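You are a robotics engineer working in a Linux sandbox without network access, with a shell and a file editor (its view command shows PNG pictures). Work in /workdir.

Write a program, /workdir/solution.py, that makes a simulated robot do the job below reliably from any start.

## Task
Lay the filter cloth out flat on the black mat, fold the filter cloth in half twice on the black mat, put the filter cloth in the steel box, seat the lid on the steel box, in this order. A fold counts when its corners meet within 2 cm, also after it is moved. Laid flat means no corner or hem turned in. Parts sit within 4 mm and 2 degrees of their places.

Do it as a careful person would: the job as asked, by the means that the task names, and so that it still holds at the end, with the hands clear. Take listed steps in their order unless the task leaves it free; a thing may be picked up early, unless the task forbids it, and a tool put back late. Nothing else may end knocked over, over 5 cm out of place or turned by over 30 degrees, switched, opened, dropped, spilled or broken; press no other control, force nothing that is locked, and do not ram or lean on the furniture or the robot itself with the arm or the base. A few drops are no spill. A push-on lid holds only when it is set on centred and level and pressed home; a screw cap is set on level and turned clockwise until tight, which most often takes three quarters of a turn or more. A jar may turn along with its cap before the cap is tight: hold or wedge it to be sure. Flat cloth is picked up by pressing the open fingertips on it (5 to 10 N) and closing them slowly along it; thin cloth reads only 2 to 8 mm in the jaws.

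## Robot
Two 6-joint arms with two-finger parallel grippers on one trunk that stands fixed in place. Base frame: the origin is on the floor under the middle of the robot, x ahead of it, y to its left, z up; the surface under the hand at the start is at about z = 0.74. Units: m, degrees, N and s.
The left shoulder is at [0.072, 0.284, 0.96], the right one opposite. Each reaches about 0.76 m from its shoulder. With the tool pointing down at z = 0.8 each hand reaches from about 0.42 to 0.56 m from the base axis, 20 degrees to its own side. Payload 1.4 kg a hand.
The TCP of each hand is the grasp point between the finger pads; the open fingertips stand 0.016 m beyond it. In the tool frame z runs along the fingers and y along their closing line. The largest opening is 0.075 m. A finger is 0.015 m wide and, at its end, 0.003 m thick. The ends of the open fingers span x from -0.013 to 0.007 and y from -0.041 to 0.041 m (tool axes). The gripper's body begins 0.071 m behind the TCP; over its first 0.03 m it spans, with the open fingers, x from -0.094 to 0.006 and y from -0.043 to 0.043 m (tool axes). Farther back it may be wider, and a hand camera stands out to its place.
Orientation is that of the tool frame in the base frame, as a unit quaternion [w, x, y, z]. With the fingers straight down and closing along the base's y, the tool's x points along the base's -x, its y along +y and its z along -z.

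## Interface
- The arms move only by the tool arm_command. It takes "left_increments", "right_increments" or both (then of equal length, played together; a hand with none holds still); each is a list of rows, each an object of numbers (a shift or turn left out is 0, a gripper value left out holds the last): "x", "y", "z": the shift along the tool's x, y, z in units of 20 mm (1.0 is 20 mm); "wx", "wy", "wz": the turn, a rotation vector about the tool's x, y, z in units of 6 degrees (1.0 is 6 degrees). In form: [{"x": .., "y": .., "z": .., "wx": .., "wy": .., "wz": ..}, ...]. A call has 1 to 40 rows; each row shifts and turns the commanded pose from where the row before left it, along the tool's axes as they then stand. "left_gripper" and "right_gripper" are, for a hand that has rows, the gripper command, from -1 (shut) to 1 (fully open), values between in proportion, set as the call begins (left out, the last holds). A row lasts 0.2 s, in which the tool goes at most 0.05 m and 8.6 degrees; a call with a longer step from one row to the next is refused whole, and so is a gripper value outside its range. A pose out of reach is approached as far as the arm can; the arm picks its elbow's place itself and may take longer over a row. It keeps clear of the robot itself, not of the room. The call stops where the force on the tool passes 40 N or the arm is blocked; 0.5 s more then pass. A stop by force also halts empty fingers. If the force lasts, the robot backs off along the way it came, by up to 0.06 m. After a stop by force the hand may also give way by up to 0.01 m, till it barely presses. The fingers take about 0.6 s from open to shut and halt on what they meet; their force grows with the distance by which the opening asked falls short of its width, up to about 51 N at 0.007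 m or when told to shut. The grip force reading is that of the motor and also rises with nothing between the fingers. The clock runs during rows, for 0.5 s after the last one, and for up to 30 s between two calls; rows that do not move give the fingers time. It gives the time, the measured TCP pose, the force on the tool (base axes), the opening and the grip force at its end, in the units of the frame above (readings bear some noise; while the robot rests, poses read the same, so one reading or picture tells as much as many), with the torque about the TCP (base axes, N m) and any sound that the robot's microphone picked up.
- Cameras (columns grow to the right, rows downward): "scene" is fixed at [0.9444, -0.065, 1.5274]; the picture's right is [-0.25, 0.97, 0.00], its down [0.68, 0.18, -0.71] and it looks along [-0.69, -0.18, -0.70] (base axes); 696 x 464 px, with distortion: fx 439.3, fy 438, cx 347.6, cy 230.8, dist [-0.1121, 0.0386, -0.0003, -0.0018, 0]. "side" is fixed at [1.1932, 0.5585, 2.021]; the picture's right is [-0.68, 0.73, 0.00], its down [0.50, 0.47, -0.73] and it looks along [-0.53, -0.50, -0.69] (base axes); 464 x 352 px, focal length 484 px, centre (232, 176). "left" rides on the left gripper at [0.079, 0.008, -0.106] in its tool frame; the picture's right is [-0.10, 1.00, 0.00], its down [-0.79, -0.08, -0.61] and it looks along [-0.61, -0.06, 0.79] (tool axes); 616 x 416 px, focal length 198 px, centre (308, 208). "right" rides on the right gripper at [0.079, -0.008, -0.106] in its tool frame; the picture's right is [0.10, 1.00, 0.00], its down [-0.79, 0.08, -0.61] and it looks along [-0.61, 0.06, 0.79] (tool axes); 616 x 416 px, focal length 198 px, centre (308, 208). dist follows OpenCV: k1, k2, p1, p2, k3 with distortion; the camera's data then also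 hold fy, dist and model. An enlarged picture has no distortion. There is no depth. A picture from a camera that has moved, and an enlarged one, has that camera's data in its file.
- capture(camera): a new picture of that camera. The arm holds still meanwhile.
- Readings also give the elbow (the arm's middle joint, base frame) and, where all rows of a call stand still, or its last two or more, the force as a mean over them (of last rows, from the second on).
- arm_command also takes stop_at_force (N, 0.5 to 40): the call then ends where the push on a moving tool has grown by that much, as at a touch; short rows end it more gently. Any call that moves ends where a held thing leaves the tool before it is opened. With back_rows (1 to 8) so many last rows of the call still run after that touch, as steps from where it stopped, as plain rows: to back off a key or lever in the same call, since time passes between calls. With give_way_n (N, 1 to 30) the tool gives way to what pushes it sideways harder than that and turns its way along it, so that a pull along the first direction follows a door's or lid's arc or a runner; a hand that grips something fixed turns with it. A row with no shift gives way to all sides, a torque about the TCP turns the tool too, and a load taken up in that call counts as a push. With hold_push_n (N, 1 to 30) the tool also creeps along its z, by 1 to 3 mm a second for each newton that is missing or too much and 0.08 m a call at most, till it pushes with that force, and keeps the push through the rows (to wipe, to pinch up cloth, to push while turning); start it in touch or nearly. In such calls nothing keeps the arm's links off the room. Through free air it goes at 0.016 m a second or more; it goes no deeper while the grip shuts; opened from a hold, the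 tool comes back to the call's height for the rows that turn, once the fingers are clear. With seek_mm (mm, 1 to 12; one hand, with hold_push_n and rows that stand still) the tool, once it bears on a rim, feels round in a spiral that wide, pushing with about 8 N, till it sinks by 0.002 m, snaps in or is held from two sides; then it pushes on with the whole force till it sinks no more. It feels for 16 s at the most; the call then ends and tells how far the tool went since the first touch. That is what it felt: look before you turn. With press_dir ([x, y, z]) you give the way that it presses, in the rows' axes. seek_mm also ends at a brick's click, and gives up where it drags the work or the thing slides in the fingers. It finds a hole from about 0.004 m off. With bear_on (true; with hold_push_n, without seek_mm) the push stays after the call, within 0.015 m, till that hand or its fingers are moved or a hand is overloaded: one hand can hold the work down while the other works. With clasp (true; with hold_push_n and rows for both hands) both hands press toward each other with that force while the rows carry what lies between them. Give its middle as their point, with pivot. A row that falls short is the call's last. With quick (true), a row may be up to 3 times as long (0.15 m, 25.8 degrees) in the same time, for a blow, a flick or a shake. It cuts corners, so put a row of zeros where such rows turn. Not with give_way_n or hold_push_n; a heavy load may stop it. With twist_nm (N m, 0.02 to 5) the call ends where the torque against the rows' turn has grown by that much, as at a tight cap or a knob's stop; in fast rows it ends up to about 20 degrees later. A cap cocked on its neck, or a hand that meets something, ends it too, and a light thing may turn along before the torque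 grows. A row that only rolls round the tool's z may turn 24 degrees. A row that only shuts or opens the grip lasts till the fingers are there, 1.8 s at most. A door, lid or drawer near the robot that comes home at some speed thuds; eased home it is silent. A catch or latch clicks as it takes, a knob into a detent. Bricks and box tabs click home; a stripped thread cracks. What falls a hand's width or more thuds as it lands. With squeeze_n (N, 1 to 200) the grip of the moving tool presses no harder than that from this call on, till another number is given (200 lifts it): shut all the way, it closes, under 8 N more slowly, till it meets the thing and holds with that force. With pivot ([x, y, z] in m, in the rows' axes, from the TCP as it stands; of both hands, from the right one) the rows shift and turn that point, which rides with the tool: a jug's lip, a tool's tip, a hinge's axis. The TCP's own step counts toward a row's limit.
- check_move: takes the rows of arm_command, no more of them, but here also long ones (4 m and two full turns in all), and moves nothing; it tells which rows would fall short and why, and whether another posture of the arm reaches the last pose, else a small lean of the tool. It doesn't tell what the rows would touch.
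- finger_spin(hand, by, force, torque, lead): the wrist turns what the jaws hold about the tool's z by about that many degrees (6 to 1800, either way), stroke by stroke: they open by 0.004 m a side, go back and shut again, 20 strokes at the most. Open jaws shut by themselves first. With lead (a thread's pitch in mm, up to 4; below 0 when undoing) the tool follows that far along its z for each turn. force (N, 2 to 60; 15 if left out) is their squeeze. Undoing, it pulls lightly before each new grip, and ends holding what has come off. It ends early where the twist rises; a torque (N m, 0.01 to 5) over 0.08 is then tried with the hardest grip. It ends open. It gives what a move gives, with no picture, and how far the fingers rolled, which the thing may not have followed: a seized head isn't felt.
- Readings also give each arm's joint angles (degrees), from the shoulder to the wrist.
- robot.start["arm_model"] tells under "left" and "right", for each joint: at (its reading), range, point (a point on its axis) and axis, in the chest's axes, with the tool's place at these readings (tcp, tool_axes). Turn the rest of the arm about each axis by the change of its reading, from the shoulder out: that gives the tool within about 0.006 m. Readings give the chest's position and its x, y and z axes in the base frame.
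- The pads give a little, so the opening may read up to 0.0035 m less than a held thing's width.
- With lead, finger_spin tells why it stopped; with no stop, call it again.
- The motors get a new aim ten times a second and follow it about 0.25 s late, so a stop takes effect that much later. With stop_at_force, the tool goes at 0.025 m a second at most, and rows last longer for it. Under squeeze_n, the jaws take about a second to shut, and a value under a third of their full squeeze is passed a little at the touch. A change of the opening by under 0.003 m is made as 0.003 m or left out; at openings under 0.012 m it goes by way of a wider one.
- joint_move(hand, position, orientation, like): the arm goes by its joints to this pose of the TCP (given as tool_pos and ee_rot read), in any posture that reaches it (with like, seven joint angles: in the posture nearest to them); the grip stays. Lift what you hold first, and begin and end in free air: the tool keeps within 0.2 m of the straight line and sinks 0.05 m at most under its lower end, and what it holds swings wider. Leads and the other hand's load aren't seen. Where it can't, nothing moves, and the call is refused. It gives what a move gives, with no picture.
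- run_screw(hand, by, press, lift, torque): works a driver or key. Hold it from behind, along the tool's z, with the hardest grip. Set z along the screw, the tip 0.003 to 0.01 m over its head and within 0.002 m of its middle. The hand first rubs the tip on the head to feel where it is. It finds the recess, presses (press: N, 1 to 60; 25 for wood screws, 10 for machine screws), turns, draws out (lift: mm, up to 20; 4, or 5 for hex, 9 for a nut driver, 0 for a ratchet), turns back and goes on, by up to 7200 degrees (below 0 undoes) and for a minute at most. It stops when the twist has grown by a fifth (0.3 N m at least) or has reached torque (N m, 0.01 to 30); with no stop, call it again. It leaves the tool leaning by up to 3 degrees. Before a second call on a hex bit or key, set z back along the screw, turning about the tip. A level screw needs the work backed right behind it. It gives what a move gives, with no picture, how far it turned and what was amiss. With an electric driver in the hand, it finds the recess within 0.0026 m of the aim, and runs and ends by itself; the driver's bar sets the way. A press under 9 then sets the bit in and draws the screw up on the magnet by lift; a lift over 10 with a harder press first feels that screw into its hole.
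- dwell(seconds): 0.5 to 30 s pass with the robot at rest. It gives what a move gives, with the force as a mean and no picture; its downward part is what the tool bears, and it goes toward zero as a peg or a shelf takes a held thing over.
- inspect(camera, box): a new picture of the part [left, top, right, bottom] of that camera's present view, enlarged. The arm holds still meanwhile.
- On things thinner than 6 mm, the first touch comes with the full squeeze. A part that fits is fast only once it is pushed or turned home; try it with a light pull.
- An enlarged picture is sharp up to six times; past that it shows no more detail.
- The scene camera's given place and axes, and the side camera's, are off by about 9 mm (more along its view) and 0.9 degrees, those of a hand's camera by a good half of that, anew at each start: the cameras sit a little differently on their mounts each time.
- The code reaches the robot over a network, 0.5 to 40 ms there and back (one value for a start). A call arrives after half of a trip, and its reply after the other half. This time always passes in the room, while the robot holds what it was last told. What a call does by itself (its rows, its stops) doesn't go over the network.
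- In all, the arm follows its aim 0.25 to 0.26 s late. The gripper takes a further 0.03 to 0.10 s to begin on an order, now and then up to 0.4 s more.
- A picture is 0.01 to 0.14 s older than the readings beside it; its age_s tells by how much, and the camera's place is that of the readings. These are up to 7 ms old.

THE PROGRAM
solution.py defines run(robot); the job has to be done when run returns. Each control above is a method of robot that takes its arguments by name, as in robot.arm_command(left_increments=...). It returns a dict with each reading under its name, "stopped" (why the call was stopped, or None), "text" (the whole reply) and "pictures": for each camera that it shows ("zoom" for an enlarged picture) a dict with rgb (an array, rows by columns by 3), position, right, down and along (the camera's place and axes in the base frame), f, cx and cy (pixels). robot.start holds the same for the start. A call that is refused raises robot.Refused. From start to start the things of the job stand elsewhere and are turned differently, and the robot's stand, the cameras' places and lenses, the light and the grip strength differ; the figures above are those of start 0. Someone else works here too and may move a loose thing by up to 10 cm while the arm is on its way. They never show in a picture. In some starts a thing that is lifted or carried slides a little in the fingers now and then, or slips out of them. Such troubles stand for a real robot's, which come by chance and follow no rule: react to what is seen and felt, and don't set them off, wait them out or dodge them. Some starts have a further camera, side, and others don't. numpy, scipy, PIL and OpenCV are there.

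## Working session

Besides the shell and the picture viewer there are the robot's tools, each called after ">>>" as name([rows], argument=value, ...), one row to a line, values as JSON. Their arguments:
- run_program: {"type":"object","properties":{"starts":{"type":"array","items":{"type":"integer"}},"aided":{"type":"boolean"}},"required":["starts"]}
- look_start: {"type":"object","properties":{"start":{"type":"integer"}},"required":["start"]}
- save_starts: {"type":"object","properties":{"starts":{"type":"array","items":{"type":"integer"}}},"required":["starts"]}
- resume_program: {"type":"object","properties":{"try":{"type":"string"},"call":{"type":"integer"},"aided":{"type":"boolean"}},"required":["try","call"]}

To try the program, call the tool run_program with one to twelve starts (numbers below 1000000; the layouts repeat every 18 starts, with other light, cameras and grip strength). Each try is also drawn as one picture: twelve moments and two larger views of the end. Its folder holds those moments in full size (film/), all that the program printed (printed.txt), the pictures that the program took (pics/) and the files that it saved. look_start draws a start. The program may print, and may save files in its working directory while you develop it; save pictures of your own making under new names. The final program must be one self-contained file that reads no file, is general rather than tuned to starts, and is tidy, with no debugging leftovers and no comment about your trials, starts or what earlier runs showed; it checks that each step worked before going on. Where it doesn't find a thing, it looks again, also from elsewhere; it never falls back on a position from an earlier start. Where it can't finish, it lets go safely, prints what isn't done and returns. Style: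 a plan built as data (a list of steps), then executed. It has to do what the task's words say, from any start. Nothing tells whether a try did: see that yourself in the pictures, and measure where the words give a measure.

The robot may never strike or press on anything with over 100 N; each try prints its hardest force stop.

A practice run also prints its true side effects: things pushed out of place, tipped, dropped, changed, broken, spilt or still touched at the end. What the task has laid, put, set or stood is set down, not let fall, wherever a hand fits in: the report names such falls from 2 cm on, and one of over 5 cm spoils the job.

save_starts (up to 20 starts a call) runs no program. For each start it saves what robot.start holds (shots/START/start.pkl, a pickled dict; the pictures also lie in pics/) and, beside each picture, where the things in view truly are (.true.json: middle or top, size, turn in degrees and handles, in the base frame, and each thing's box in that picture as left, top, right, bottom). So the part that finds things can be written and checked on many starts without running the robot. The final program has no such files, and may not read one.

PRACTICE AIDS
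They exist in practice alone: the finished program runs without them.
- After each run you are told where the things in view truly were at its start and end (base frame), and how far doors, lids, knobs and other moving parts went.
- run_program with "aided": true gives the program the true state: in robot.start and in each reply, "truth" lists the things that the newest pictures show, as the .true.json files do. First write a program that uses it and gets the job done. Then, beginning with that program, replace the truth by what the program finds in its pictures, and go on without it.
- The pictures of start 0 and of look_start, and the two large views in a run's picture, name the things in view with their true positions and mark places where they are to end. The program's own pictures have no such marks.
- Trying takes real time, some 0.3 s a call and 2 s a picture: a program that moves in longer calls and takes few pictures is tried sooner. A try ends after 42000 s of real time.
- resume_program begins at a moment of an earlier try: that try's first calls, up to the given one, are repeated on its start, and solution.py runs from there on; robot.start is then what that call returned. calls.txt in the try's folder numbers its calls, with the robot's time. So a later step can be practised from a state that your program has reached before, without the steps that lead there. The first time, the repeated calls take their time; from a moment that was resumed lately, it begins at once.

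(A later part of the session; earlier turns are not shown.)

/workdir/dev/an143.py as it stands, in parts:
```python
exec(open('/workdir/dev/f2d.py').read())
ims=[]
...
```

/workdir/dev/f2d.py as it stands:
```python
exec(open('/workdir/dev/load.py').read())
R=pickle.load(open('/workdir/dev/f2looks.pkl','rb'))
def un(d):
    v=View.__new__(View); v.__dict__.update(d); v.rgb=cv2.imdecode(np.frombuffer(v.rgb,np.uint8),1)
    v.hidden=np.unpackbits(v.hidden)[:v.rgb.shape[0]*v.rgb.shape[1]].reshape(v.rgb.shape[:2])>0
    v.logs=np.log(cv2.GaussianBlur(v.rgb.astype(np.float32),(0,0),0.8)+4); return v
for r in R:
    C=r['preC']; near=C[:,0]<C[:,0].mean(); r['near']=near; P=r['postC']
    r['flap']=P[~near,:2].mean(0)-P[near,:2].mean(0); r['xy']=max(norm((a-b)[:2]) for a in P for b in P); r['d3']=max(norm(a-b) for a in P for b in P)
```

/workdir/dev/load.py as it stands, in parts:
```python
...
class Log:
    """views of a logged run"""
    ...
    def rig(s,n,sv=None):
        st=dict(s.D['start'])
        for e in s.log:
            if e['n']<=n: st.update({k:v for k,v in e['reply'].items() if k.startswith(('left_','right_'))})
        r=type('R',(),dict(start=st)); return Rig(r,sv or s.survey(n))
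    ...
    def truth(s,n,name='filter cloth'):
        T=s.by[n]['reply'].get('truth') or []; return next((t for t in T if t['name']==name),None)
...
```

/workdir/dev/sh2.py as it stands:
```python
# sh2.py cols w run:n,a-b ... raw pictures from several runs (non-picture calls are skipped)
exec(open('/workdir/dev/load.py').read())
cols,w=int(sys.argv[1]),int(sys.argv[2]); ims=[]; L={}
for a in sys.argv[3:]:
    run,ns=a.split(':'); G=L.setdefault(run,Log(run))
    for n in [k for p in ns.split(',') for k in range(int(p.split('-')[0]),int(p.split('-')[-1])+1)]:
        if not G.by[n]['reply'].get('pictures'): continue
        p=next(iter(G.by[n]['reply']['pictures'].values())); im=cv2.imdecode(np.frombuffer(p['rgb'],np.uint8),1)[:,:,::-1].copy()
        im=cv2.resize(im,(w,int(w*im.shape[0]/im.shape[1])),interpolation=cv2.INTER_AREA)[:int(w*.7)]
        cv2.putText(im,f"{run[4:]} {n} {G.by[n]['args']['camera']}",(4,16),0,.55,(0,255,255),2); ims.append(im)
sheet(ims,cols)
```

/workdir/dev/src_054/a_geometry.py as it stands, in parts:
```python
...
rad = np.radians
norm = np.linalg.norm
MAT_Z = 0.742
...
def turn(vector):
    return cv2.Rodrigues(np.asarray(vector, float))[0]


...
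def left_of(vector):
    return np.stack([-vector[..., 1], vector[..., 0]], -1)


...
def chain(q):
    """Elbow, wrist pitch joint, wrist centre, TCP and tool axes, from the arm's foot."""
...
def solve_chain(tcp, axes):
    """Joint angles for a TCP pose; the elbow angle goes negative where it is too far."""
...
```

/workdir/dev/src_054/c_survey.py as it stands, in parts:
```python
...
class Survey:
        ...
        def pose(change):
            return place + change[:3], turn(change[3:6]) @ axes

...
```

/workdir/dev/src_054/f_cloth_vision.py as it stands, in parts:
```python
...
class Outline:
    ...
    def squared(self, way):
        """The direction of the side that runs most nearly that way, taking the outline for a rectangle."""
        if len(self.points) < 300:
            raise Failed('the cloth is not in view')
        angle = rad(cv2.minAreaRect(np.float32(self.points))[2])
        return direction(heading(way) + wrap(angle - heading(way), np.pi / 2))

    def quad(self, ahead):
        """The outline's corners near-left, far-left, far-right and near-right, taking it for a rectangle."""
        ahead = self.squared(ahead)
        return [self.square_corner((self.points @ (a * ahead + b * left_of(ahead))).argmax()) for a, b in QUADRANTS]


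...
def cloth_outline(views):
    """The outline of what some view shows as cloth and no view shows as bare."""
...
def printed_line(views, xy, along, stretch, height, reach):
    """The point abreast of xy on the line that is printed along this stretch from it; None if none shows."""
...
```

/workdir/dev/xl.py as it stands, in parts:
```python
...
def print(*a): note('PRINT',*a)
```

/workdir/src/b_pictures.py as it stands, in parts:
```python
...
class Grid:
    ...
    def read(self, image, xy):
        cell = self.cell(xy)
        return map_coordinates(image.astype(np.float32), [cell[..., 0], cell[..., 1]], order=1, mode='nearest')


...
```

```bash
cd /workdir; cat > dev/an145.py <<'E'
exec(open('/workdir/dev/load.py').read())
run=sys.argv[1]; L=Log(run)
for n in map(int,sys.argv[2:]):
    e=L.by[n]; r=L.rig(n-1); print(n,e['reply']['text'][:0],e['reply']['time_s'])
    out=[]
    for k,h in enumerate(r.hands):
        rows=e['args'].get(h.name+'_increments')
        if not rows: continue
        tcp,axes=chain(e['aims'][k])[3:]; o=[f"{np.degrees(e['aims'][k]).round(0)} {((h.pose(e['aims'][k])[0]-[0,0,MAT_Z])*1e3).round()}"]
        for w in rows:
            tcp=tcp+axes@np.array([w['x'],w['y'],w['z']])*.02; axes=axes@turn(np.array([w['wx'],w['wy'],w['wz']])*rad(6)); q=solve_chain(tcp,axes)
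            o.append(f"{np.degrees(q).round(0)} {((h.pose(q)[0]-[0,0,MAT_Z])*1e3).round()}")
        out.append(o)
    for x in zip(*out): print(*[s.ljust(62) for s in x])
    print(e['reply']['text'][:600].split('time_s')[0])
E
python3 dev/an145.py 054_start222 526 529 531;  python3 dev/an145.py 054_start213 190 191 192
```

```text
526  603.5
[-15.  76.  39.  43. -24. -22.] [169.  73. -31.]               [24. 77. 42. 29. 21.  9.] [162. -31. -36.]                    
[-15.  73.  38.  44. -22. -24.] [183.  76.   3.]               [25. 74. 40. 30. 19. 11.] [183. -26.   6.]                    
[-15.  71.  36.  45. -22. -25.] [199.  74.  31.]               [25. 71. 39. 30. 18. 11.] [198. -22.  41.]                    
[-15.  71.  34.  45. -22. -25.] [206.  72.  39.]               [25. 71. 39. 30. 18. 11.] [198. -22.  41.]                    

529  607.0
[-15.  71.  34.  45. -22. -25.] [206.  72.  39.]               [25. 71. 39. 30. 18. 11.] [198. -22.  41.]                    
[-14.  67.  42.  38. -25. -26.] [214.  73.  50.]               [24. 69. 45. 25. 21. 13.] [200. -24.  42.]                    
[-13.  64.  49.  33. -27. -27.] [210.  72.  50.]               [23. 67. 50. 20. 23. 14.] [199. -23.  45.]                    
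[-13.  59.  60.  24. -30. -30.] [207.  73.  51.]               [23. 64. 57. 14. 25. 16.] [197. -25.  48.]                    
[-12.  55.  71.  13. -32. -32.] [203.  75.  51.]               [22. 60. 65.  7. 27. 18.] [194. -26.  51.]                    
[-11.  52.  80.   3. -35. -34.] [199.  76.  50.]               [22. 58. 71. -0. 29. 20.] [191. -27.  55.]                    
[-10.  50.  87.  -6. -37. -36.] [196.  77.  50.]               [21. 57. 76. -6. 31. 22.] [187. -29.  49.]                    
[-10.  48.  93. -14. -39. -38.] [192.  79.  51.]               [ 21.  56.  80. -12.  33.  24.] [184. -30.  53.]              
[-11.  44.  95. -11. -37. -36.] [176.  75.  61.]               [ 23.  51.  87. -16.  30.  24.] [174. -26.  67.]              
[-11.  41.  97.  -9. -36. -35.] [166.  77.  70.]               [ 23.  48.  91. -18.  28.  24.] [167. -27.  79.]              
[-12.  39.  99.  -8. -36. -35.] [159.  78.  81.]               [ 24.  45.  95. -21.  27.  22.] [159. -26.  90.]              
[-12.  39.  99.  -8. -36. -35.] [159.  78.  81.]               [ 24.  45.  95. -21.  27.  22.] [159. -26.  90.]              

531  611.7
[-12.  39.  99.  -8. -36. -35.] [159.  78.  81.]               [ 24.  45.  95. -21.  27.  22.] [159. -26.  90.]              
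[-11.  36. 103. -10. -39. -38.] [150.  78.  94.]               [ 24.  42.  99. -24.  30.  25.] [146. -24. 103.]              
[-11.  32. 107. -12. -42. -41.] [135.  77. 110.]               [ 24.  38. 104. -26.  32.  28.] [130. -24. 115.]              
[-10.  27. 113. -15. -45. -45.] [119.  79. 126.]               [ 25.  34. 109. -28.  34.  30.] [111. -22. 129.]              
[-10.  24. 117. -16. -47. -49.] [106.  79. 133.]               [ 25.  30. 114. -30.  36.  34.] [ 92. -24. 138.]              
[-10.  21. 122. -17. -49. -54.] [ 86.  79. 137.]               [ 25.  28. 119. -32.  38.  38.] [ 71. -24. 136.]              
[ -9.  18. 126. -18. -52. -59.] [ 66.  79. 140.]               [ 26.  25. 123. -34.  40.  42.] [ 52. -25. 140.]              
[ -9.  15. 131. -18. -53. -65.] [ 47.  79. 141.]               [ 27.  23. 128. -36.  41.  46.] [ 33. -25. 141.]              
[-11.  13. 134. -16. -54. -72.] [ 22.  74. 131.]               [ 27.  21. 131. -37.  42.  52.] [ 15. -25. 135.]              
[-11.  11. 138. -14. -55. -78.] [  0.  75. 121.]               [ 28.  20. 135. -38.  43.  57.] [ -2. -26. 129.]              
[-11.  10. 141. -14. -56. -85.] [-17.  76. 115.]               [ 29.  19. 138. -39.  44.  63.] [-19. -26. 122.]              
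[-12.  10. 145. -17. -52. -91.] [-24.  79. 103.]               [ 31.  21. 140. -40.  41.  68.] [-32. -30.  97.]              
[-13.   9. 148. -21. -50. -97.] [-32.  81.  92.]               [ 32.  22. 143. -40.  40.  74.] [-47. -33.  79.]              
[ -14.   11.  152.  -22.  -48. -103.] [-50.  82.  71.]         [ 34.  23. 145. -41.  39.  80.] [-62. -33.  66.]              
[ -16.   13.  155.  -27.  -45. -105.] [-66.  83.  54.]         [ 36.  24. 147. -43.  36.  83.] [-74. -34.  53.]              
[ -18.   14.  159.  -32.  -42. -107.] [-77.  84.  41.]         [ 38.  26. 149. -45.  34.  86.] [-86. -34.  40.]              
[ -20.   16.  162.  -37.  -40. -109.] [-88.  84.  29.]         [ 40.  27. 150. -47.  31.  88.] [-96. -35.  28.]              
[ -22.   19.  163.  -41.  -37. -110.] [-98.  85.  18.]         [ 42.  29. 151. -47.  29.  89.] [-106.  -35.   17.]           
[ -24.   21.  165.  -45.  -35. -110.] [-108.   85.    7.]      [ 44.  30. 151. -47.  27.  90.] [-115.  -36.    6.]           
[ -24.   21.  165.  -45.  -35. -110.] [-108.   85.    7.]      [ 44.  30. 151. -47.  27.  90.] [-115.  -36.    6.]           
Traceback (most recent call last):
  File "/workdir/dev/an145.py", line 4, in <module>
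    e=L.by[n]; r=L.rig(n-1); print(n,e['reply']['text'][:0],e['reply']['time_s'])
                                                            ~~~~~~~~~~^^^^^^^^^^
KeyError: 'time_s'
```

```bash
cd /workdir; cat > dev/an146.py <<'E'
exec(open('/workdir/dev/f2d.py').read())
sys.path.insert(0,'/workdir/dev')
out=[]
for r in R:
    pre=cloth_outline([un(d) for d in r['pre']]); vs=[un(d) for d in r['post']]; post=cloth_outline(vs)
    a=pre.squared(np.array([1.,0])); h=left_of(a)*r['hem']; F=np.array([a,h]).T
    q=pre.quad(a); c=q[0 if r['hem']>0 else 3].xy
    A=(pre.points-c)@F; B=(post.points-c)@F
    def edge(P,ax,lo,hi,sign):
        m=(P[:,1-ax]>lo)&(P[:,1-ax]<hi)&((P[:,ax]-np.median(P[:,ax]))*sign>0.03); return np.median(P[m,ax]) if m.sum()>3 else np.nan
    f=dict(near0=edge(A,0,-.05,-.025,-1),near1=edge(B,0,-.05,-.025,-1),far0=edge(A,0,-.05,-.025,1),far1=edge(B,0,-.05,-.025,1),
           nearc0=edge(A,0,-.135,-.11,-1),nearc1=edge(B,0,-.135,-.11,-1),farc0=edge(A,0,-.135,-.11,1),farc1=edge(B,0,-.135,-.11,1),
           hem0=edge(A,1,.025,.05,1),hem1=edge(B,1,.025,.05,1),cl0=edge(A,1,.025,.05,-1),cl1=edge(B,1,.025,.05,-1),
           xmin=B[B[:,1]>-.04,0].min(),ymax=B[B[:,0]<.04,1].max())
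    p=printed_line(vs,c+.08*a-.02*h,-h,(0.,.04),.007,.03); f['px']=np.nan if p is None else (p-c)@a
    p=printed_line(vs,c+.02*a-.08*h,a,(0.,.04),.007,.03); f['py']=np.nan if p is None else (p-c)@h
    P=(r['postC'][:,:2]-c)@F; f['N']=P[r['near']]; f['F']=P[~r['near']]; f['pre']=(r['preC'][:,:2]-c)@F; f['run']=r['run']; f['xy']=r['xy']; f['hem']=r['hem']; f['n']=r['postn']
    out.append(f)
    print(r['run'],f"{r['hem']:+d} xy {r['xy']*1e3:3.0f} N",(f['N'].mean(0)*1e3).round(),'F',(f['F'].mean(0)*1e3).round(),*[f'{k} {f[k]*1e3:.0f}' for k in('px','py','xmin','ymax')],f"dnear {(f['near1']-f['near0'])*1e3:.0f} fold {(f['far1']-(f['far0']+f['near0'])/2)*1e3:.0f} {(f['farc1']-(f['farc0']+f['nearc0'])/2)*1e3:.0f} dhem {(f['hem1']-f['hem0'])*1e3:.0f} dcl {(f['cl1']-f['cl0'])*1e3:.0f}")
pickle.dump(out,open('/workdir/dev/f2feat.pkl','wb'))
E
python3 dev/an146.py
```

```text
040_start145 +1 xy   8 N [ 3. -2.] F [-2. -2.] px 74 py -71 xmin -4 ymax 0 dnear -3 fold -8 -12 dhem 0 dcl -4
040_start146 +1 xy  13 N [5. 2.] F [-1.  1.] px 70 py -66 xmin -12 ymax 10 dnear -12 fold -13 -14 dhem 5 dcl -1
040_start148 +1 xy  22 N [5. 1.] F [-3. -1.] px 77 py -65 xmin -8 ymax 4 dnear -4 fold -8 -8 dhem 1 dcl -7
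040_start149 +1 xy   8 N [8. 0.] F [10.  3.] px 84 py -64 xmin 1 ymax 4 dnear -0 fold -6 -9 dhem 4 dcl -1
040_start151 -1 xy  11 N [3. 3.] F [ 1. -3.] px 70 py -69 xmin -4 ymax 5 dnear -5 fold -7 -5 dhem -0 dcl -6
040_start152 -1 xy  21 N [11. -9.] F [1. 1.] px 69 py -61 xmin -6 ymax 4 dnear -7 fold -11 -13 dhem 3 dcl -7
040_start154 -1 xy  27 N [17.  3.] F [ 9. -3.] px 83 py -66 xmin -2 ymax 13 dnear -4 fold -1 -10 dhem 11 dcl 4
040_start156 +1 xy  13 N [4. 3.] F [ 6. -6.] px 78 py -67 xmin 0 ymax 3 dnear 1 fold -1 -2 dhem 0 dcl -1
040_start157 +1 xy  17 N [ 8. -1.] F [  5. -12.] px 79 py -74 xmin -2 ymax 1 dnear -2 fold -8 -7 dhem -4 dcl 3
040_start158 +1 xy  12 N [2. 0.] F [ 9. -5.] px 84 py -66 xmin -0 ymax 3 dnear 0 fold -6 -7 dhem 0 dcl -1
040_start161 -1 xy  18 N [ 7. -7.] F [ 1. -2.] px 74 py -69 xmin -0 ymax -0 dnear -0 fold -7 -8 dhem -3 dcl -5
041_start163 +1 xy  10 N [ 6. -2.] F [13. -4.] px 81 py -73 xmin 1 ymax 6 dnear -0 fold -5 -6 dhem 3 dcl -3
041_start164 +1 xy  14 N [6. 1.] F [11. -8.] px 86 py -67 xmin 1 ymax 5 dnear 0 fold -3 -9 dhem 3 dcl 0
041_start167 +1 xy   7 N [5. 0.] F [7. 1.] px 79 py -66 xmin 0 ymax 4 dnear -1 fold -8 -12 dhem -1 dcl -4
041_start169 +1 xy  13 N [2. 3.] F [11. -2.] px 86 py -66 xmin 0 ymax 6 dnear 0 fold -0 -0 dhem 1 dcl -1
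041_start170 +1 xy  13 N [1. 1.] F [ 6. -0.] px 77 py -73 xmin 0 ymax 1 dnear 0 fold -5 -4 dhem -0 dcl -1
041_start172 -1 xy  16 N [ 4. -1.] F [-4.  1.] px 72 py -65 xmin -9 ymax 3 dnear -9 fold -13 -15 dhem -0 dcl -1
041_start174 -1 xy  17 N [-3. -8.] F [ 7. -2.] px 76 py -64 xmin -3 ymax 3 dnear -0 fold -3 -7 dhem 3 dcl 3
041_start175 +1 xy  17 N [ 0. -0.] F [  7. -12.] px 69 py -74 xmin -3 ymax 4 dnear -1 fold -4 -0 dhem 2 dcl -3
041_start176 +1 xy  11 N [1. 3.] F [10. -2.] px 79 py -65 xmin -0 ymax 7 dnear -1 fold -3 -6 dhem 3 dcl 1
050_start182 +1 xy  11 N [-1. -2.] F [ 9. -5.] px 76 py -70 xmin -3 ymax 1 dnear -0 fold -0 -2 dhem 1 dcl -1
050_start183 +1 xy  15 N [ 0. -4.] F [14. -4.] px 79 py -71 xmin -2 ymax 6 dnear -1 fold -3 -4 dhem 2 dcl -8
050_start184 +1 xy  14 N [1. 5.] F [ 7. -5.] px 78 py -69 xmin -2 ymax 4 dnear 1 fold -5 -1 dhem -2 dcl 2
050_start185 +1 xy  11 N [-0.  7.] F [4. 3.] px 73 py -67 xmin -2 ymax 5 dnear -1 fold -2 -1 dhem 1 dcl -3
050_start186 -1 xy  11 N [5. 2.] F [ 8. -2.] px 83 py -62 xmin 1 ymax 6 dnear 2 fold -3 -7 dhem 6 dcl 8
050_start188 +1 xy  14 N [ 4. -2.] F [11. -8.] px 86 py -74 xmin 1 ymax 5 dnear -1 fold -5 -1 dhem 1 dcl 1
050_start189 -1 xy  15 N [1. 0.] F [11. -6.] px 76 py -68 xmin -2 ymax 2 dnear -1 fold -1 -3 dhem -1 dcl -5
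050_start189 -1 xy  17 N [6. 1.] F [9. 8.] px 88 py -67 xmin 2 ymax 12 dnear 0 fold -2 -1 dhem 5 dcl -1
050_start191 -1 xy  21 N [10.  6.] F [17. -0.] px 90 py nan xmin 0 ymax 10 dnear -0 fold -1 17 dhem 2 dcl -2
050_start192 +1 xy  17 N [ 7. -5.] F [ 13. -15.] px 83 py -87 xmin 3 ymax -1 dnear 1 fold -1 -0 dhem -2 dcl -0
050_start195 +1 xy  24 N [-3. -2.] F [ 11. -14.] px 77 py -66 xmin -3 ymax 2 dnear -0 fold -3 -1 dhem 1 dcl -2
050_start196 +1 xy   8 N [ 2. -1.] F [ 7. -3.] px 73 py -69 xmin -1 ymax 4 dnear 0 fold -4 -2 dhem 0 dcl -5
050_start196 +1 xy  17 N [ 13. -10.] F [9. 3.] px 82 py -58 xmin 4 ymax 8 dnear 2 fold -1 -3 dhem -1 dcl -20
053_start199 +1 xy  10 N [ 1. -2.] F [ 7. -6.] px 74 py -70 xmin -2 ymax 6 dnear -1 fold -5 -6 dhem 5 dcl -1
053_start200 +1 xy  17 N [ 8. -2.] F [ 2. -3.] px 69 py -68 xmin -6 ymax 2 dnear -6 fold -13 -13 dhem -1 dcl -4
053_start201 +1 xy   9 N [8. 7.] F [5. 1.] px 72 py -64 xmin -5 ymax 8 dnear -7 fold -9 -10 dhem -1 dcl -7
053_start202 -1 xy   7 N [-1.  0.] F [3. 0.] px 73 py -63 xmin -2 ymax 4 dnear 3 fold -1 -4 dhem 2 dcl -0
053_start203 -1 xy  15 N [11. -3.] F [3. 1.] px 67 py -63 xmin -4 ymax 7 dnear -4 fold -8 -10 dhem 4 dcl -1
053_start205 -1 xy  14 N [0. 4.] F [-3.  0.] px 77 py -63 xmin -4 ymax 1 dnear -1 fold -6 -8 dhem -2 dcl -6
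053_start206 -1 xy  14 N [-1. -2.] F [-1.  5.] px 72 py -63 xmin -4 ymax 10 dnear -3 fold -3 -8 dhem 6 dcl -3
053_start207 -1 xy  14 N [ 8. -5.] F [ 6. -2.] px 72 py -64 xmin -4 ymax 5 dnear -4 fold -4 -7 dhem 1 dcl 1
053_start208 -1 xy  11 N [2. 1.] F [-5.  6.] px 60 py -57 xmin -7 ymax 8 dnear -9 fold -14 -15 dhem 4 dcl -13
053_start209 +1 xy  17 N [ 8. -5.] F [-1. -6.] px 77 py -70 xmin -13 ymax 1 dnear -13 fold -8 -8 dhem 1 dcl -2
053_start210 -1 xy  21 N [-2. -3.] F [8. 5.] px 75 py -62 xmin -3 ymax 9 dnear -3 fold -5 -7 dhem 3 dcl -1
054_start211 -1 xy  12 N [4. 2.] F [ 1. -6.] px 68 py -68 xmin -7 ymax 3 dnear -8 fold -12 -10 dhem 1 dcl 1
054_start212 +1 xy  14 N [5. 5.] F [ 4. -2.] px 76 py -66 xmin -7 ymax 6 dnear -7 fold -8 -9 dhem 6 dcl 2
054_start213 +1 xy  11 N [4. 0.] F [-1. -0.] px 70 py -73 xmin -6 ymax 1 dnear -5 fold -9 -10 dhem -0 dcl -0
054_start215 -1 xy  29 N [ 1. -2.] F [-21. -12.] px 58 py -77 xmin -22 ymax 1 dnear -18 fold -17 -14 dhem 0 dcl -1
054_start217 +1 xy  11 N [-0.  2.] F [7. 2.] px 77 py -66 xmin -1 ymax 7 dnear 0 fold -4 -8 dhem 4 dcl -1
054_start218 +1 xy   9 N [1. 3.] F [-0.  7.] px 67 py -63 xmin -6 ymax 6 dnear -6 fold -11 -12 dhem 4 dcl -1
054_start219 +1 xy  22 N [ 1. -0.] F [ -8. -15.] px 58 py -79 xmin -13 ymax 1 dnear -10 fold -13 -10 dhem 1 dcl -6
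054_start220 +1 xy   5 N [-1. -1.] F [ 2. -2.] px 73 py -69 xmin -5 ymax 5 dnear -2 fold -6 -7 dhem 3 dcl -1
054_start221 +1 xy  18 N [1. 2.] F [-7. -9.] px 68 py -78 xmin -13 ymax 2 dnear -11 fold -12 -12 dhem -0 dcl 5
054_start222 -1 xy  30 N [ 24. -17.] F [ 6. -2.] px 80 py -66 xmin -1 ymax 5 dnear -2 fold 9 5 dhem 5 dcl -6
054_start222 -1 xy  67 N [ 55. -22.] F [4. 7.] px 79 py -63 xmin -8 ymax 13 dnear -6 fold 26 13 dhem 12 dcl 3
```

```bash
cd /workdir; cat > dev/an147.py <<'E'
import pickle,numpy as np
np.set_printoptions(precision=2,suppress=True,linewidth=200)
D=[f for f in pickle.load(open('/workdir/dev/f2feat.pkl','rb')) if '222' not in f['run'] and np.isfinite(f['py'])]
G=lambda fn:np.array([fn(f) for f in D])*1e3
X=dict(px=G(lambda f:f['px']),py=G(lambda f:f['py']),xmin=G(lambda f:f['xmin']),ymax=G(lambda f:f['ymax']),dnear=G(lambda f:f['near1']-f['near0']),near0=G(lambda f:f['near0']),hem0=G(lambda f:f['hem0']),
 fold=G(lambda f:f['far1']-(f['far0']+f['near0'])/2),foldc=G(lambda f:f['farc1']-(f['farc0']+f['nearc0'])/2),dhem=G(lambda f:f['hem1']-f['hem0']),dcl=G(lambda f:f['cl1']-f['cl0']),hemside=G(lambda f:f['hem'])/1e3)
flap=G(lambda f:f['F'].mean(0)-f['N'].mean(0)); Fm=G(lambda f:f['F'].mean(0)); Nm=G(lambda f:f['N'].mean(0))
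print(len(D),'flap',flap.mean(0),flap.std(0),'F',Fm.mean(0),Fm.std(0),'N',Nm.mean(0),Nm.std(0))
def reg(y,names):
    A=np.c_[np.ones(len(y)),np.array([X[n] for n in names]).T]; w=np.linalg.lstsq(A,y,rcond=None)[0]; H=A@np.linalg.pinv(A); loo=(y-A@w)/(1-H.diagonal()); print(names,w,'loo sd %.1f'%loo.std()); return y-loo
for n in(['px'],['dnear'],['xmin'],['fold'],['px','dnear'],['fold','dnear'],['px','fold'],['px','xmin','fold'],['fold','xmin'],['fold','foldc'],['fold','near0']): reg(flap[:,0],n)
ex=reg(flap[:,0],['fold','xmin'])
for n in(['py'],['dhem'],['ymax'],['py','ymax'],['py','dhem'],['py','hem0'],['py','hemside'],['py','fold','foldc']): reg(flap[:,1],n)
ey=reg(flap[:,1],['py'])
sp=lambda P:max(np.linalg.norm(a-b) for a in P for b in P)
for name,c in(('raw',0*flap),('unbiased',0*flap+flap.mean(0)),('est',np.c_[ex,ey]),('ideal',flap)):
    S=np.array([sp(np.r_[f['N']*1e3,f['F']*1e3-d]) for f,d in zip(D,c)]); print(name,np.percentile(S,[50,80,90,95]),(S<=20).mean(),(S<=17).mean())
E
python3 dev/an147.py
```

```text
52 flap [ 0.59 -2.39] [7.27 6.14] F [ 4.2  -2.75] [6.42 5.39] N [ 3.61 -0.36] [4.12 3.6 ]
['px'] [-45.86   0.62] loo sd 6.3
['dnear'] [4.53 1.26] loo sd 4.9
['xmin'] [4.37 1.07] loo sd 5.4
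['fold'] [8.69 1.32] loo sd 5.1
['px', 'dnear'] [-2.57  0.09  1.17] loo sd 5.0
['fold', 'dnear'] [6.88 0.63 0.77] loo sd 4.9
['px', 'fold'] [3.66 0.06 1.25] loo sd 5.2
['px', 'xmin', 'fold'] [15.76 -0.1   0.54  0.95] loo sd 5.1
['fold', 'xmin'] [7.76 0.89 0.47] loo sd 5.0
['fold', 'foldc'] [9.6  0.9  0.49] loo sd 5.2
['fold', 'near0'] [ 8.89  1.29 -0.5 ] loo sd 5.3
['fold', 'xmin'] [7.76 0.89 0.47] loo sd 5.0
['py'] [46.26  0.72] loo sd 5.0
['dhem'] [-3.25  0.55] loo sd 6.3
['ymax'] [-5.69  0.74] loo sd 6.0
['py', 'ymax'] [42.85  0.68  0.14] loo sd 5.2
['py', 'dhem'] [45.54  0.71  0.05] loo sd 5.2
['py', 'hem0'] [46.94  0.72 -0.11] loo sd 5.2
['py', 'hemside'] [41.85  0.65 -0.97] loo sd 5.1
['py', 'fold', 'foldc'] [38.82  0.62  0.36 -0.45] loo sd 5.2
['py'] [46.26  0.72] loo sd 5.0
raw [13.75 17.18 21.38 23.19] 0.8653846153846154 0.7307692307692307
unbiased [12.78 18.29 21.79 23.1 ] 0.8461538461538461 0.75
est [10.98 14.6  18.13 21.07] 0.9230769230769231 0.8269230769230769
ideal [ 8.06 12.5  14.09 16.04] 0.9807692307692307 0.9423076923076923
```

```bash
cd /workdir; python3 dev/an120.py 050 053 054 -v -b | cut -c1-220; python3 - <<'E'
exec(open('/workdir/dev/load.py').read())
L=Log('054_start213'); print(L.truth(203) or L.truth(202)); print([t for t in L.D['start']['truth']])
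E
```

```text
050_start181 hem+1 W F1 [-3 2] [-10 6]
050_start182 hem+1 W F1 [-1 -2] [-6 -3] F2 x[-6 -4 5 5] y[0 3 -2 0] z[1 4 11 15] 11/18 BOX x[-8 1 9 -3] y[3 -3 1 0] z[3 18 16 20] 17/21
050_start183 hem+1 W F1 [-3 8] [-7 -3] F2 x[-7 -6 7 7] y[-4 4 2 -2] z[8 9 17 23] 15/21 BOX x[-5 -11 2 15] y[8 -8 4 -5] z[3 3 19 22] 26/32
050_start184 hem+1 W F1 [1 0] [-6 -6] F2 x[-6 0 3 3] y[4 6 -7 -3] z[5 5 15 9] 14/17 BOX x[19 -12 -3 -5] y[26 -12 -8 -6] z[3 3 20 11] 49/49
050_start185 hem+1 W F1 [-14 -12] [-9 0]
050_start185 hem+1 W F1 [-1 0] [-15 -12] F2 x[-3 -2 2 3] y[1 3 3 -7] z[5 6 11 11] 11/12 BOX x[23 -8 -8 -6] y[26 -14 -8 -6] z[3 6 8 15] 51/51
050_start186 hem-1 W F1 [-2 0] [-8 -5] F2 x[-4 0 -2 6] y[0 4 0 -3] z[1 2 8 9] 11/14 BOX x[-36 -6 20 22] y[33 16 -9 -41] z[3 3 6 3] 94/94
050_start188 hem+1 W F1 [1 7] [2 -1] F2 x[-7 -1 2 5] y[-2 8 -6 0] z[5 5 14 12] 14/17 BOX x[54 -21 -10 -24] y[26 -19 -9 1] z[3 3 14 6] 87/87
050_start189 hem-1 W F1 [4 6] [-2 -1] F2 x[-7 -3 6 4] y[0 7 -5 -1] z[1 3 16 9] 15/20 BOX x[-7 5 1 2] y[-13 -11 11 14] z[4 3 18 18] 28/32
050_start189 hem-1 W F1 [-9 -11] [-19 -12] F2 x[2 -6 2 2] y[0 -8 8 0] z[1 -1 1 14] 17/18 BOX x[-52 27 11 13] y[40 -4 -20 -16] z[3 18 3 8] 91/92
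050_start191 hem-1 W F1 [-8 13] [-5 -2] F2 x[0 -6 1 6] y[-3 10 1 -7] z[1 13 14 8] 21/21 BOX x[-20 23 8 -10] y[42 -18 -10 -14] z[4 9 5 8] 73/73
050_start192 hem+1 W F1 [-1 7] [-7 -7] F2 x[-4 -2 1 4] y[2 8 -2 -8] z[1 10 18 11] 17/18 BOX x[41 -27 -10 -4] y[57 -25 -19 -13] z[6 3 9 6] 107/107
050_start195 hem+1 W F1 [2 2] [-13 -12] F2 x[-6 -8 12 2] y[5 7 -8 -3] z[1 2 10 15] 24/25 BOX x[43 -12 -14 -18] y[36 -24 -3 -9] z[6 3 20 27] 81/81
050_start196 hem+1 W F1 [-1 3] [-5 0] F2 x[-4 -2 0 4] y[0 3 -2 0] z[6 6 15 9] 8/10 BOX x[11 -7 -3 -2] y[54 -20 -20 -14] z[3 3 10 7] 76/76
050_start196 hem+1 W F1 [5 8] [-5 -12] F2 x[-2 6 -9 5] y[-9 -4 5 7] z[1 3 2 9] 17/19 BOX x[5 9 -2 -11] y[3 -8 -6 10] z[3 3 9 10] 27/28
053_start199 hem+1 W F1 [13 -6] [-4 -2] F2 x[-6 0 4 2] y[1 3 -1 -4] z[1 9 17 22] 10/23 BOX x[-7 -4 4 8] y[9 4 -6 -6] z[14 26 29 33] 21/28
053_start200 hem+1 W F1 [-15 12] [-12 -6] F2 x[9 -2 -4 -2] y[-6 7 -1 0] z[1 3 17 21] 17/24 BOX x[-7 -7 5 8] y[5 3 -4 -4] z[25 28 36 36] 17/21
053_start201 hem+1 W F1 [-1 -5] [-10 -3] F2 x[0 2 0 -4] y[4 2 -2 -4] z[2 3 9 12] 9/13 BOX x[-2 -2 6 -2] y[3 -1 -4 1] z[4 8 13 15] 11/14
053_start202 hem-1 W F1 [-3 4] [-2 0] F2 x[-4 0 1 2] y[-3 2 -1 1] z[3 3 14 15] 7/14 BOX x[-15 1 3 12] y[1 2 -4 1] z[6 19 15 17] 27/29
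053_start203 hem-1 W F1 [-13 8] [-6 -8] F2 x[7 0 -5 -3] y[-8 4 0 4] z[1 1 13 6] 15/19 BOX x[-5 1 -1 5] y[4 2 -8 2] z[12 13 19 18] 12/14
053_start204 hem-1 W F1 [1 0] [-2 -6]
053_start204 hem-1 W F1 [3 3] [2 -14]
053_start205 hem-1 W F1 [-1 4] [-4 -1] F2 x[1 2 -7 4] y[0 4 2 -6] z[1 7 9 15] 14/16 BOX x[-2 -2 -4 8] y[1 0 -1 -1] z[6 20 22 20] 12/18
053_start206 hem-1 W F1 [-1 -4] [-2 0] F2 x[0 0 -4 4] y[-2 -5 8 0] z[1 3 1 10] 14/14 BOX x[-2 -5 -3 9] y[0 0 0 -2] z[22 24 28 27] 14/14
053_start207 hem-1 W F1 [-9 5] [0 1] F2 x[4 -2 -1 0] y[-8 5 -2 5] z[1 8 16 16] 14/20 BOX x[-12 -4 6 10] y[6 2 -8 0] z[24 29 26 30] 24/25
053_start208 hem-1 W F1 [3 2] [-11 -13] F2 x[2 5 -3 -4] y[-5 0 1 4] z[1 8 1 12] 11/15 BOX x[2 5 -2 -4] y[-2 -3 0 6] z[1 7 1 10] 13/13
053_start209 hem+1 W F1 [1 2] [2 -9] F2 x[1 7 -7 -2] y[-2 2 -6 6] z[1 2 10 8] 17/18 BOX x[-1 1 4 -3] y[2 2 -9 4] z[3 5 21 15] 15/22
053_start210 hem-1 W F1 [3 9] [-13 -9] F2 x[-7 -3 3 8] y[-10 2 8 -1] z[1 1 6 9] 21/21 BOX x[-11 -6 4 12] y[1 1 0 -1] z[3 7 12 17] 23/27
054_start211 hem-1 W F1 [2 3] [-4 0] F2 x[-2 4 -2 -1] y[1 6 -3 -5] z[2 2 10 16] 12/18 BOX x[-42 -33 26 49] y[12 17 -20 -9] z[17 10 30 8] 93/94
054_start212 hem+1 W F1 [-2 6] [-4 2] F2 x[-1 1 1 -2] y[0 8 -6 -1] z[6 7 15 11] 14/16 BOX x[7 2 -7 -3] y[5 5 -4 -6] z[4 5 17 12] 17/22
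054_start213 hem+1 W F1 [-3 0] [-10 -10] F2 x[3 2 -8 3] y[-2 2 1 -2] z[1 3 1 11] 11/15 BOX x[0 -2 -5 7] y[2 2 -2 -2] z[3 4 5 14] 12/15
054_start215 hem-1 W F1 [0 1] [-3 -2] F2 x[10 12 -14 -8] y[5 6 -4 -6] z[1 3 1 5] 29/29 BOX x[6 11 -14 -2] y[5 4 -5 -5] z[3 5 3 7] 27/27
054_start217 hem+1 W F1 [-1 -6] [-4 -2] F2 x[-4 -3 7 1] y[-2 2 0 0] z[5 7 17 12] 11/16 BOX x[9 -7 -3 1] y[4 3 -6 -1] z[23 14 23 24] 16/18
054_start218 hem+1 W F1 [3 0] [-6 -4] F2 x[-2 3 -3 1] y[-4 0 5 -2] z[1 2 0 10] 9/13 BOX x[3 1 -5 1] y[4 1 -1 -5] z[12 11 8 16] 9/11
054_start219 hem+1 W F1 [-4 2] [-6 10] F2 x[5 3 0 -8] y[6 10 -6 -9] z[1 7 14 6] 22/22 BOX x[7 3 -4 -5] y[12 9 -9 -12] z[3 10 15 14] 27/29
054_start220 hem+1 W F1 [4 -9] [-2 -1] F2 x[-1 -1 1 2] y[3 -2 0 0] z[3 4 14 11] 5/12 BOX x[4 -6 -1 3] y[10 0 -7 -2] z[16 10 17 19] 18/18
054_start221 hem+1 W F1 [0 -5] [-1 1] F2 x[3 5 -6 -2] y[4 8 -6 -4] z[1 7 12 6] 18/18 BOX x[4 1 -4 0] y[6 5 -7 -3] z[3 11 17 17] 15/21
054_start222 hem-1 W F1 [-2 -1] [-7 -8] F2 x[8 10 -15 -4] y[-8 -7 9 6] z[1 2 1 6] 30/30
054_start222 hem-1 W F1 [0 -2] [-7 -8]
34 F2 mean x [-0.8  0.4 -0.9  1.3] y [-1.2  3.2 -0.5 -1.4] z [ 2.1  4.7 10.3 11.6]
   sd x [4.8 4.5 5.7 3.9] y [4.1 4.3 4.6 4. ] z [1.9 3.  5.9 4.4]
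   flap mean [ 0.4 -2.   7.5] sd [8.2 6.9 3.6]
   NT-NB mean [1.2 4.4 2.5] sd [4.3 4.8 3.1]
   FT-FB mean [-2.2  0.9 -1.3] sd [5.3 5.2 6. ]
   xy [14.3 17.6 21.6] 0.82 D [18.1 21.3 23.3] 0.68
   unbiased xy [13.4 18.5 21.7] 0.85 D [17.6 21.1 23.7] 0.71
   ideal flap xy [ 8.4 12.8 14. ] 1.0 D [13.5 15.5 18.2] 0.94
23 tow change x [-1.6 -1.8  1.   2.4] y [ 5.2 -2.4 -2.8 -0. ] sd [7.  3.5 5.2 5.9] [5.6 4.6 5.3 4.2]
{'name': 'filter cloth', 'centre': [0.378, -0.006, 0.746], 'corners': [[0.3, -0.088, 0.75], [0.459, -0.089, 0.755], [0.457, 0.074, 0.756], [0.294, 0.069, 0.743]], 'top_z': 0.758, 'own_corners': [[0.305, 0.066, 0.753], [0.294, 0.069, 0.743], [0.304, 0.07, 0.745], [0.305, 0.066, 0.743]], 'lies_open': 0.26}
[{'name': 'filter cloth', 'centre': [0.392, 0.264, 0.757], 'corners': [[0.408, 0.143, 0.741], [0.481, 0.305, 0.744], [0.373, 0.332, 0.748], [0.333, 0.167, 0.743]], 'top_z': 0.796, 'own_corners': [[0.423, 0.333, 0.742], [0.46, 0.213, 0.741], [0.408, 0.143, 0.741], [0.335, 0.298, 0.741]], 'lies_open': 0.22}, {'name': 'black mat', 'top': [0.48, -0.07, 0.742], 'size': [0.4, 0.43], 'yaw': -90.0}, {'name': 'cloth box', 'top': [0.38, -0.387, 0.744], 'size': [0.2, 0.2], 'yaw': -90.0}, {'name': 'steel lid', 'centre': [0.644, -0.39, 0.757], 'size': [0.21, 0.21, 0.034], 'yaw': 85.0, 'tilt': 0, 'foot_top_z': [0.74, 0.774]}, {'name': 'steel box', 'centre': [0.38, -0.387, 0.765], 'size': [0.206, 0.206, 0.05], 'yaw': -90.0, 'tilt': 0, 'foot_top_z': [0.74, 0.79]}]
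```

```bash
cd /workdir; grep -n "put the cloth in the box" -A34 runs/054_start211/notes.txt | cut -c1-250; python3 dev/sh2.py 4 480 054_start211:216-246
```

```text
97:[222 268s] #### put the cloth in the box 1
98-[227 278s]  miss [9, 0]
99-[230 282s]  miss [-2, -1]
100-[230 282s] press r [-33. 113.] in -48 face 42 tilt 12 z-1 off -2,-1 F10 step 0.0 |
101-[233 290s]   swept w22 lag 2 z0.6
102-[235 291s]    held Straddle r sw0 op75 st0.0 ld0 sl0.85 | w22 z17 pinch -2 tool [[198, -3, -42]]
103-[235 291s]   stop [-34, 97, 35] facing 19 roll -22 tilt 11 short 0
104-[235 291s]   stop [9, 71, 35] facing 2 roll -34 tilt 13 short 0
105-[235 291s]   stop [42, 35, 35] facing -14 roll -45 tilt 13 short 0
106-[235 291s]   stop [70, -7, 35] facing -26 roll -51 tilt 13 short 0
107-[235 291s]   stop [96, -50, 35] facing -36 roll -56 tilt 13 short 0
108-[235 291s]   stop [116, -95, 35] facing -46 roll -55 tilt 13 short 0
109-[235 291s]   stop [125, -144, 35] facing -61 roll -70 tilt 9 short 0
110-[235 291s]   stop [108, -191, 45] facing -81 roll -84 tilt 2 short 0
111-[235 291s]   stop [76, -229, 63] facing -98 roll -96 tilt 0 short 0
112-[235 291s]   stop [35, -257, 75] facing -112 roll -100 tilt 0 short 0
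113-[235 291s]   stop [-8, -283, 75] facing -122 roll -100 tilt 0 short 0
114-[235 291s]   stop [-51, -309, 63] facing -129 roll -99 tilt 0 short 0
115-[235 291s]   stop [-93, -336, 51] facing -133 roll -98 tilt 0 short 0
116-[235 291s]   stop [-133, -366, 32] facing -135 roll -97 tilt 0 short 0
117-[235 291s]   stop [-171, -398, 13] facing -136 roll -111 tilt 23 short 0
118-[238 302s]   snap tow-1 pic238 [[-9, -266, 11], [-1, -271, 17], [-92, -291, 8], [-69, -302, 30]] D [11, 34, 73, 76, 87, 94] tips [-254, 522, 301] [-175, -396, 11] w [182, 20]
119-[244 310s] == area 0.0222 open 0.250 top 0.772 [[-10, -265, 10], [-1, -270, 17], [-92, -291, 8], [-69, -302, 30]] D [12, 34, 72, 76, 86, 94]
120-[244 310s] boxed [281, 241, 242] [1, 0, 0]
121-[246 310s] #### seat the lid on the box 1
122-[246 310s] knob tilt 28
123-[251 315s]    before grip | true-box [263.  36.] -8.0d z-43.0 tilt 1 | thought [ 1.  -0.1] -0.4d z0.3 sl[0.9 0.1] | seen [0.8 0.1] -0.2d z-0.1 sl[0.3 0.3]
124-[259 323s]    carried | true-box [190.   1.] 0.0d z20.0 tilt 1 | thought [ 0.6 -3.2] 0.3d z2.1 sl[-0.3 -0. ] | seen [-0.1 -0.2] 0.2d z0.3 sl[0.2 0.3]
125-[259 323s]    beside [-0.5 -0.3] 0.1d z0.1 sl[0. 0.]
126-[263 326s]    carried | true-box [ 0. -1.] 0.0d z27.0 tilt 1 | thought [-1.3  1. ] 0.2d z-1.5 sl[-0.2  0.2] | seen [-0.2  1.5] 0.2d z-0.0 sl[-0.4  1.3]
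127-[263 326s]    under lid [-0.8 -1.2] -0.0d z0.0 sl[ 0. -0.]
128-[269 331s]    unloaded | true-box [-3.  1.] -1.0d z4.0 tilt 2 | thought [-0.3  1.9] 1.1d z-1.2 sl[-0.2 -0.1] | aim [-3, 3] box [-100, -318]
129-[271 334s]    let go | true-box [-3.  1.] 0.0d z3.0 tilt 2 | thought [-0.   1.7] 0.1d z0.1 sl[-0.2  0. ] | aim [-3, 3] box [-100, -318]
130-[272 335s]    nudged 1 [2, 2, 2]
131-[273 336s]    nudged 2 [1, 2, 0]
```

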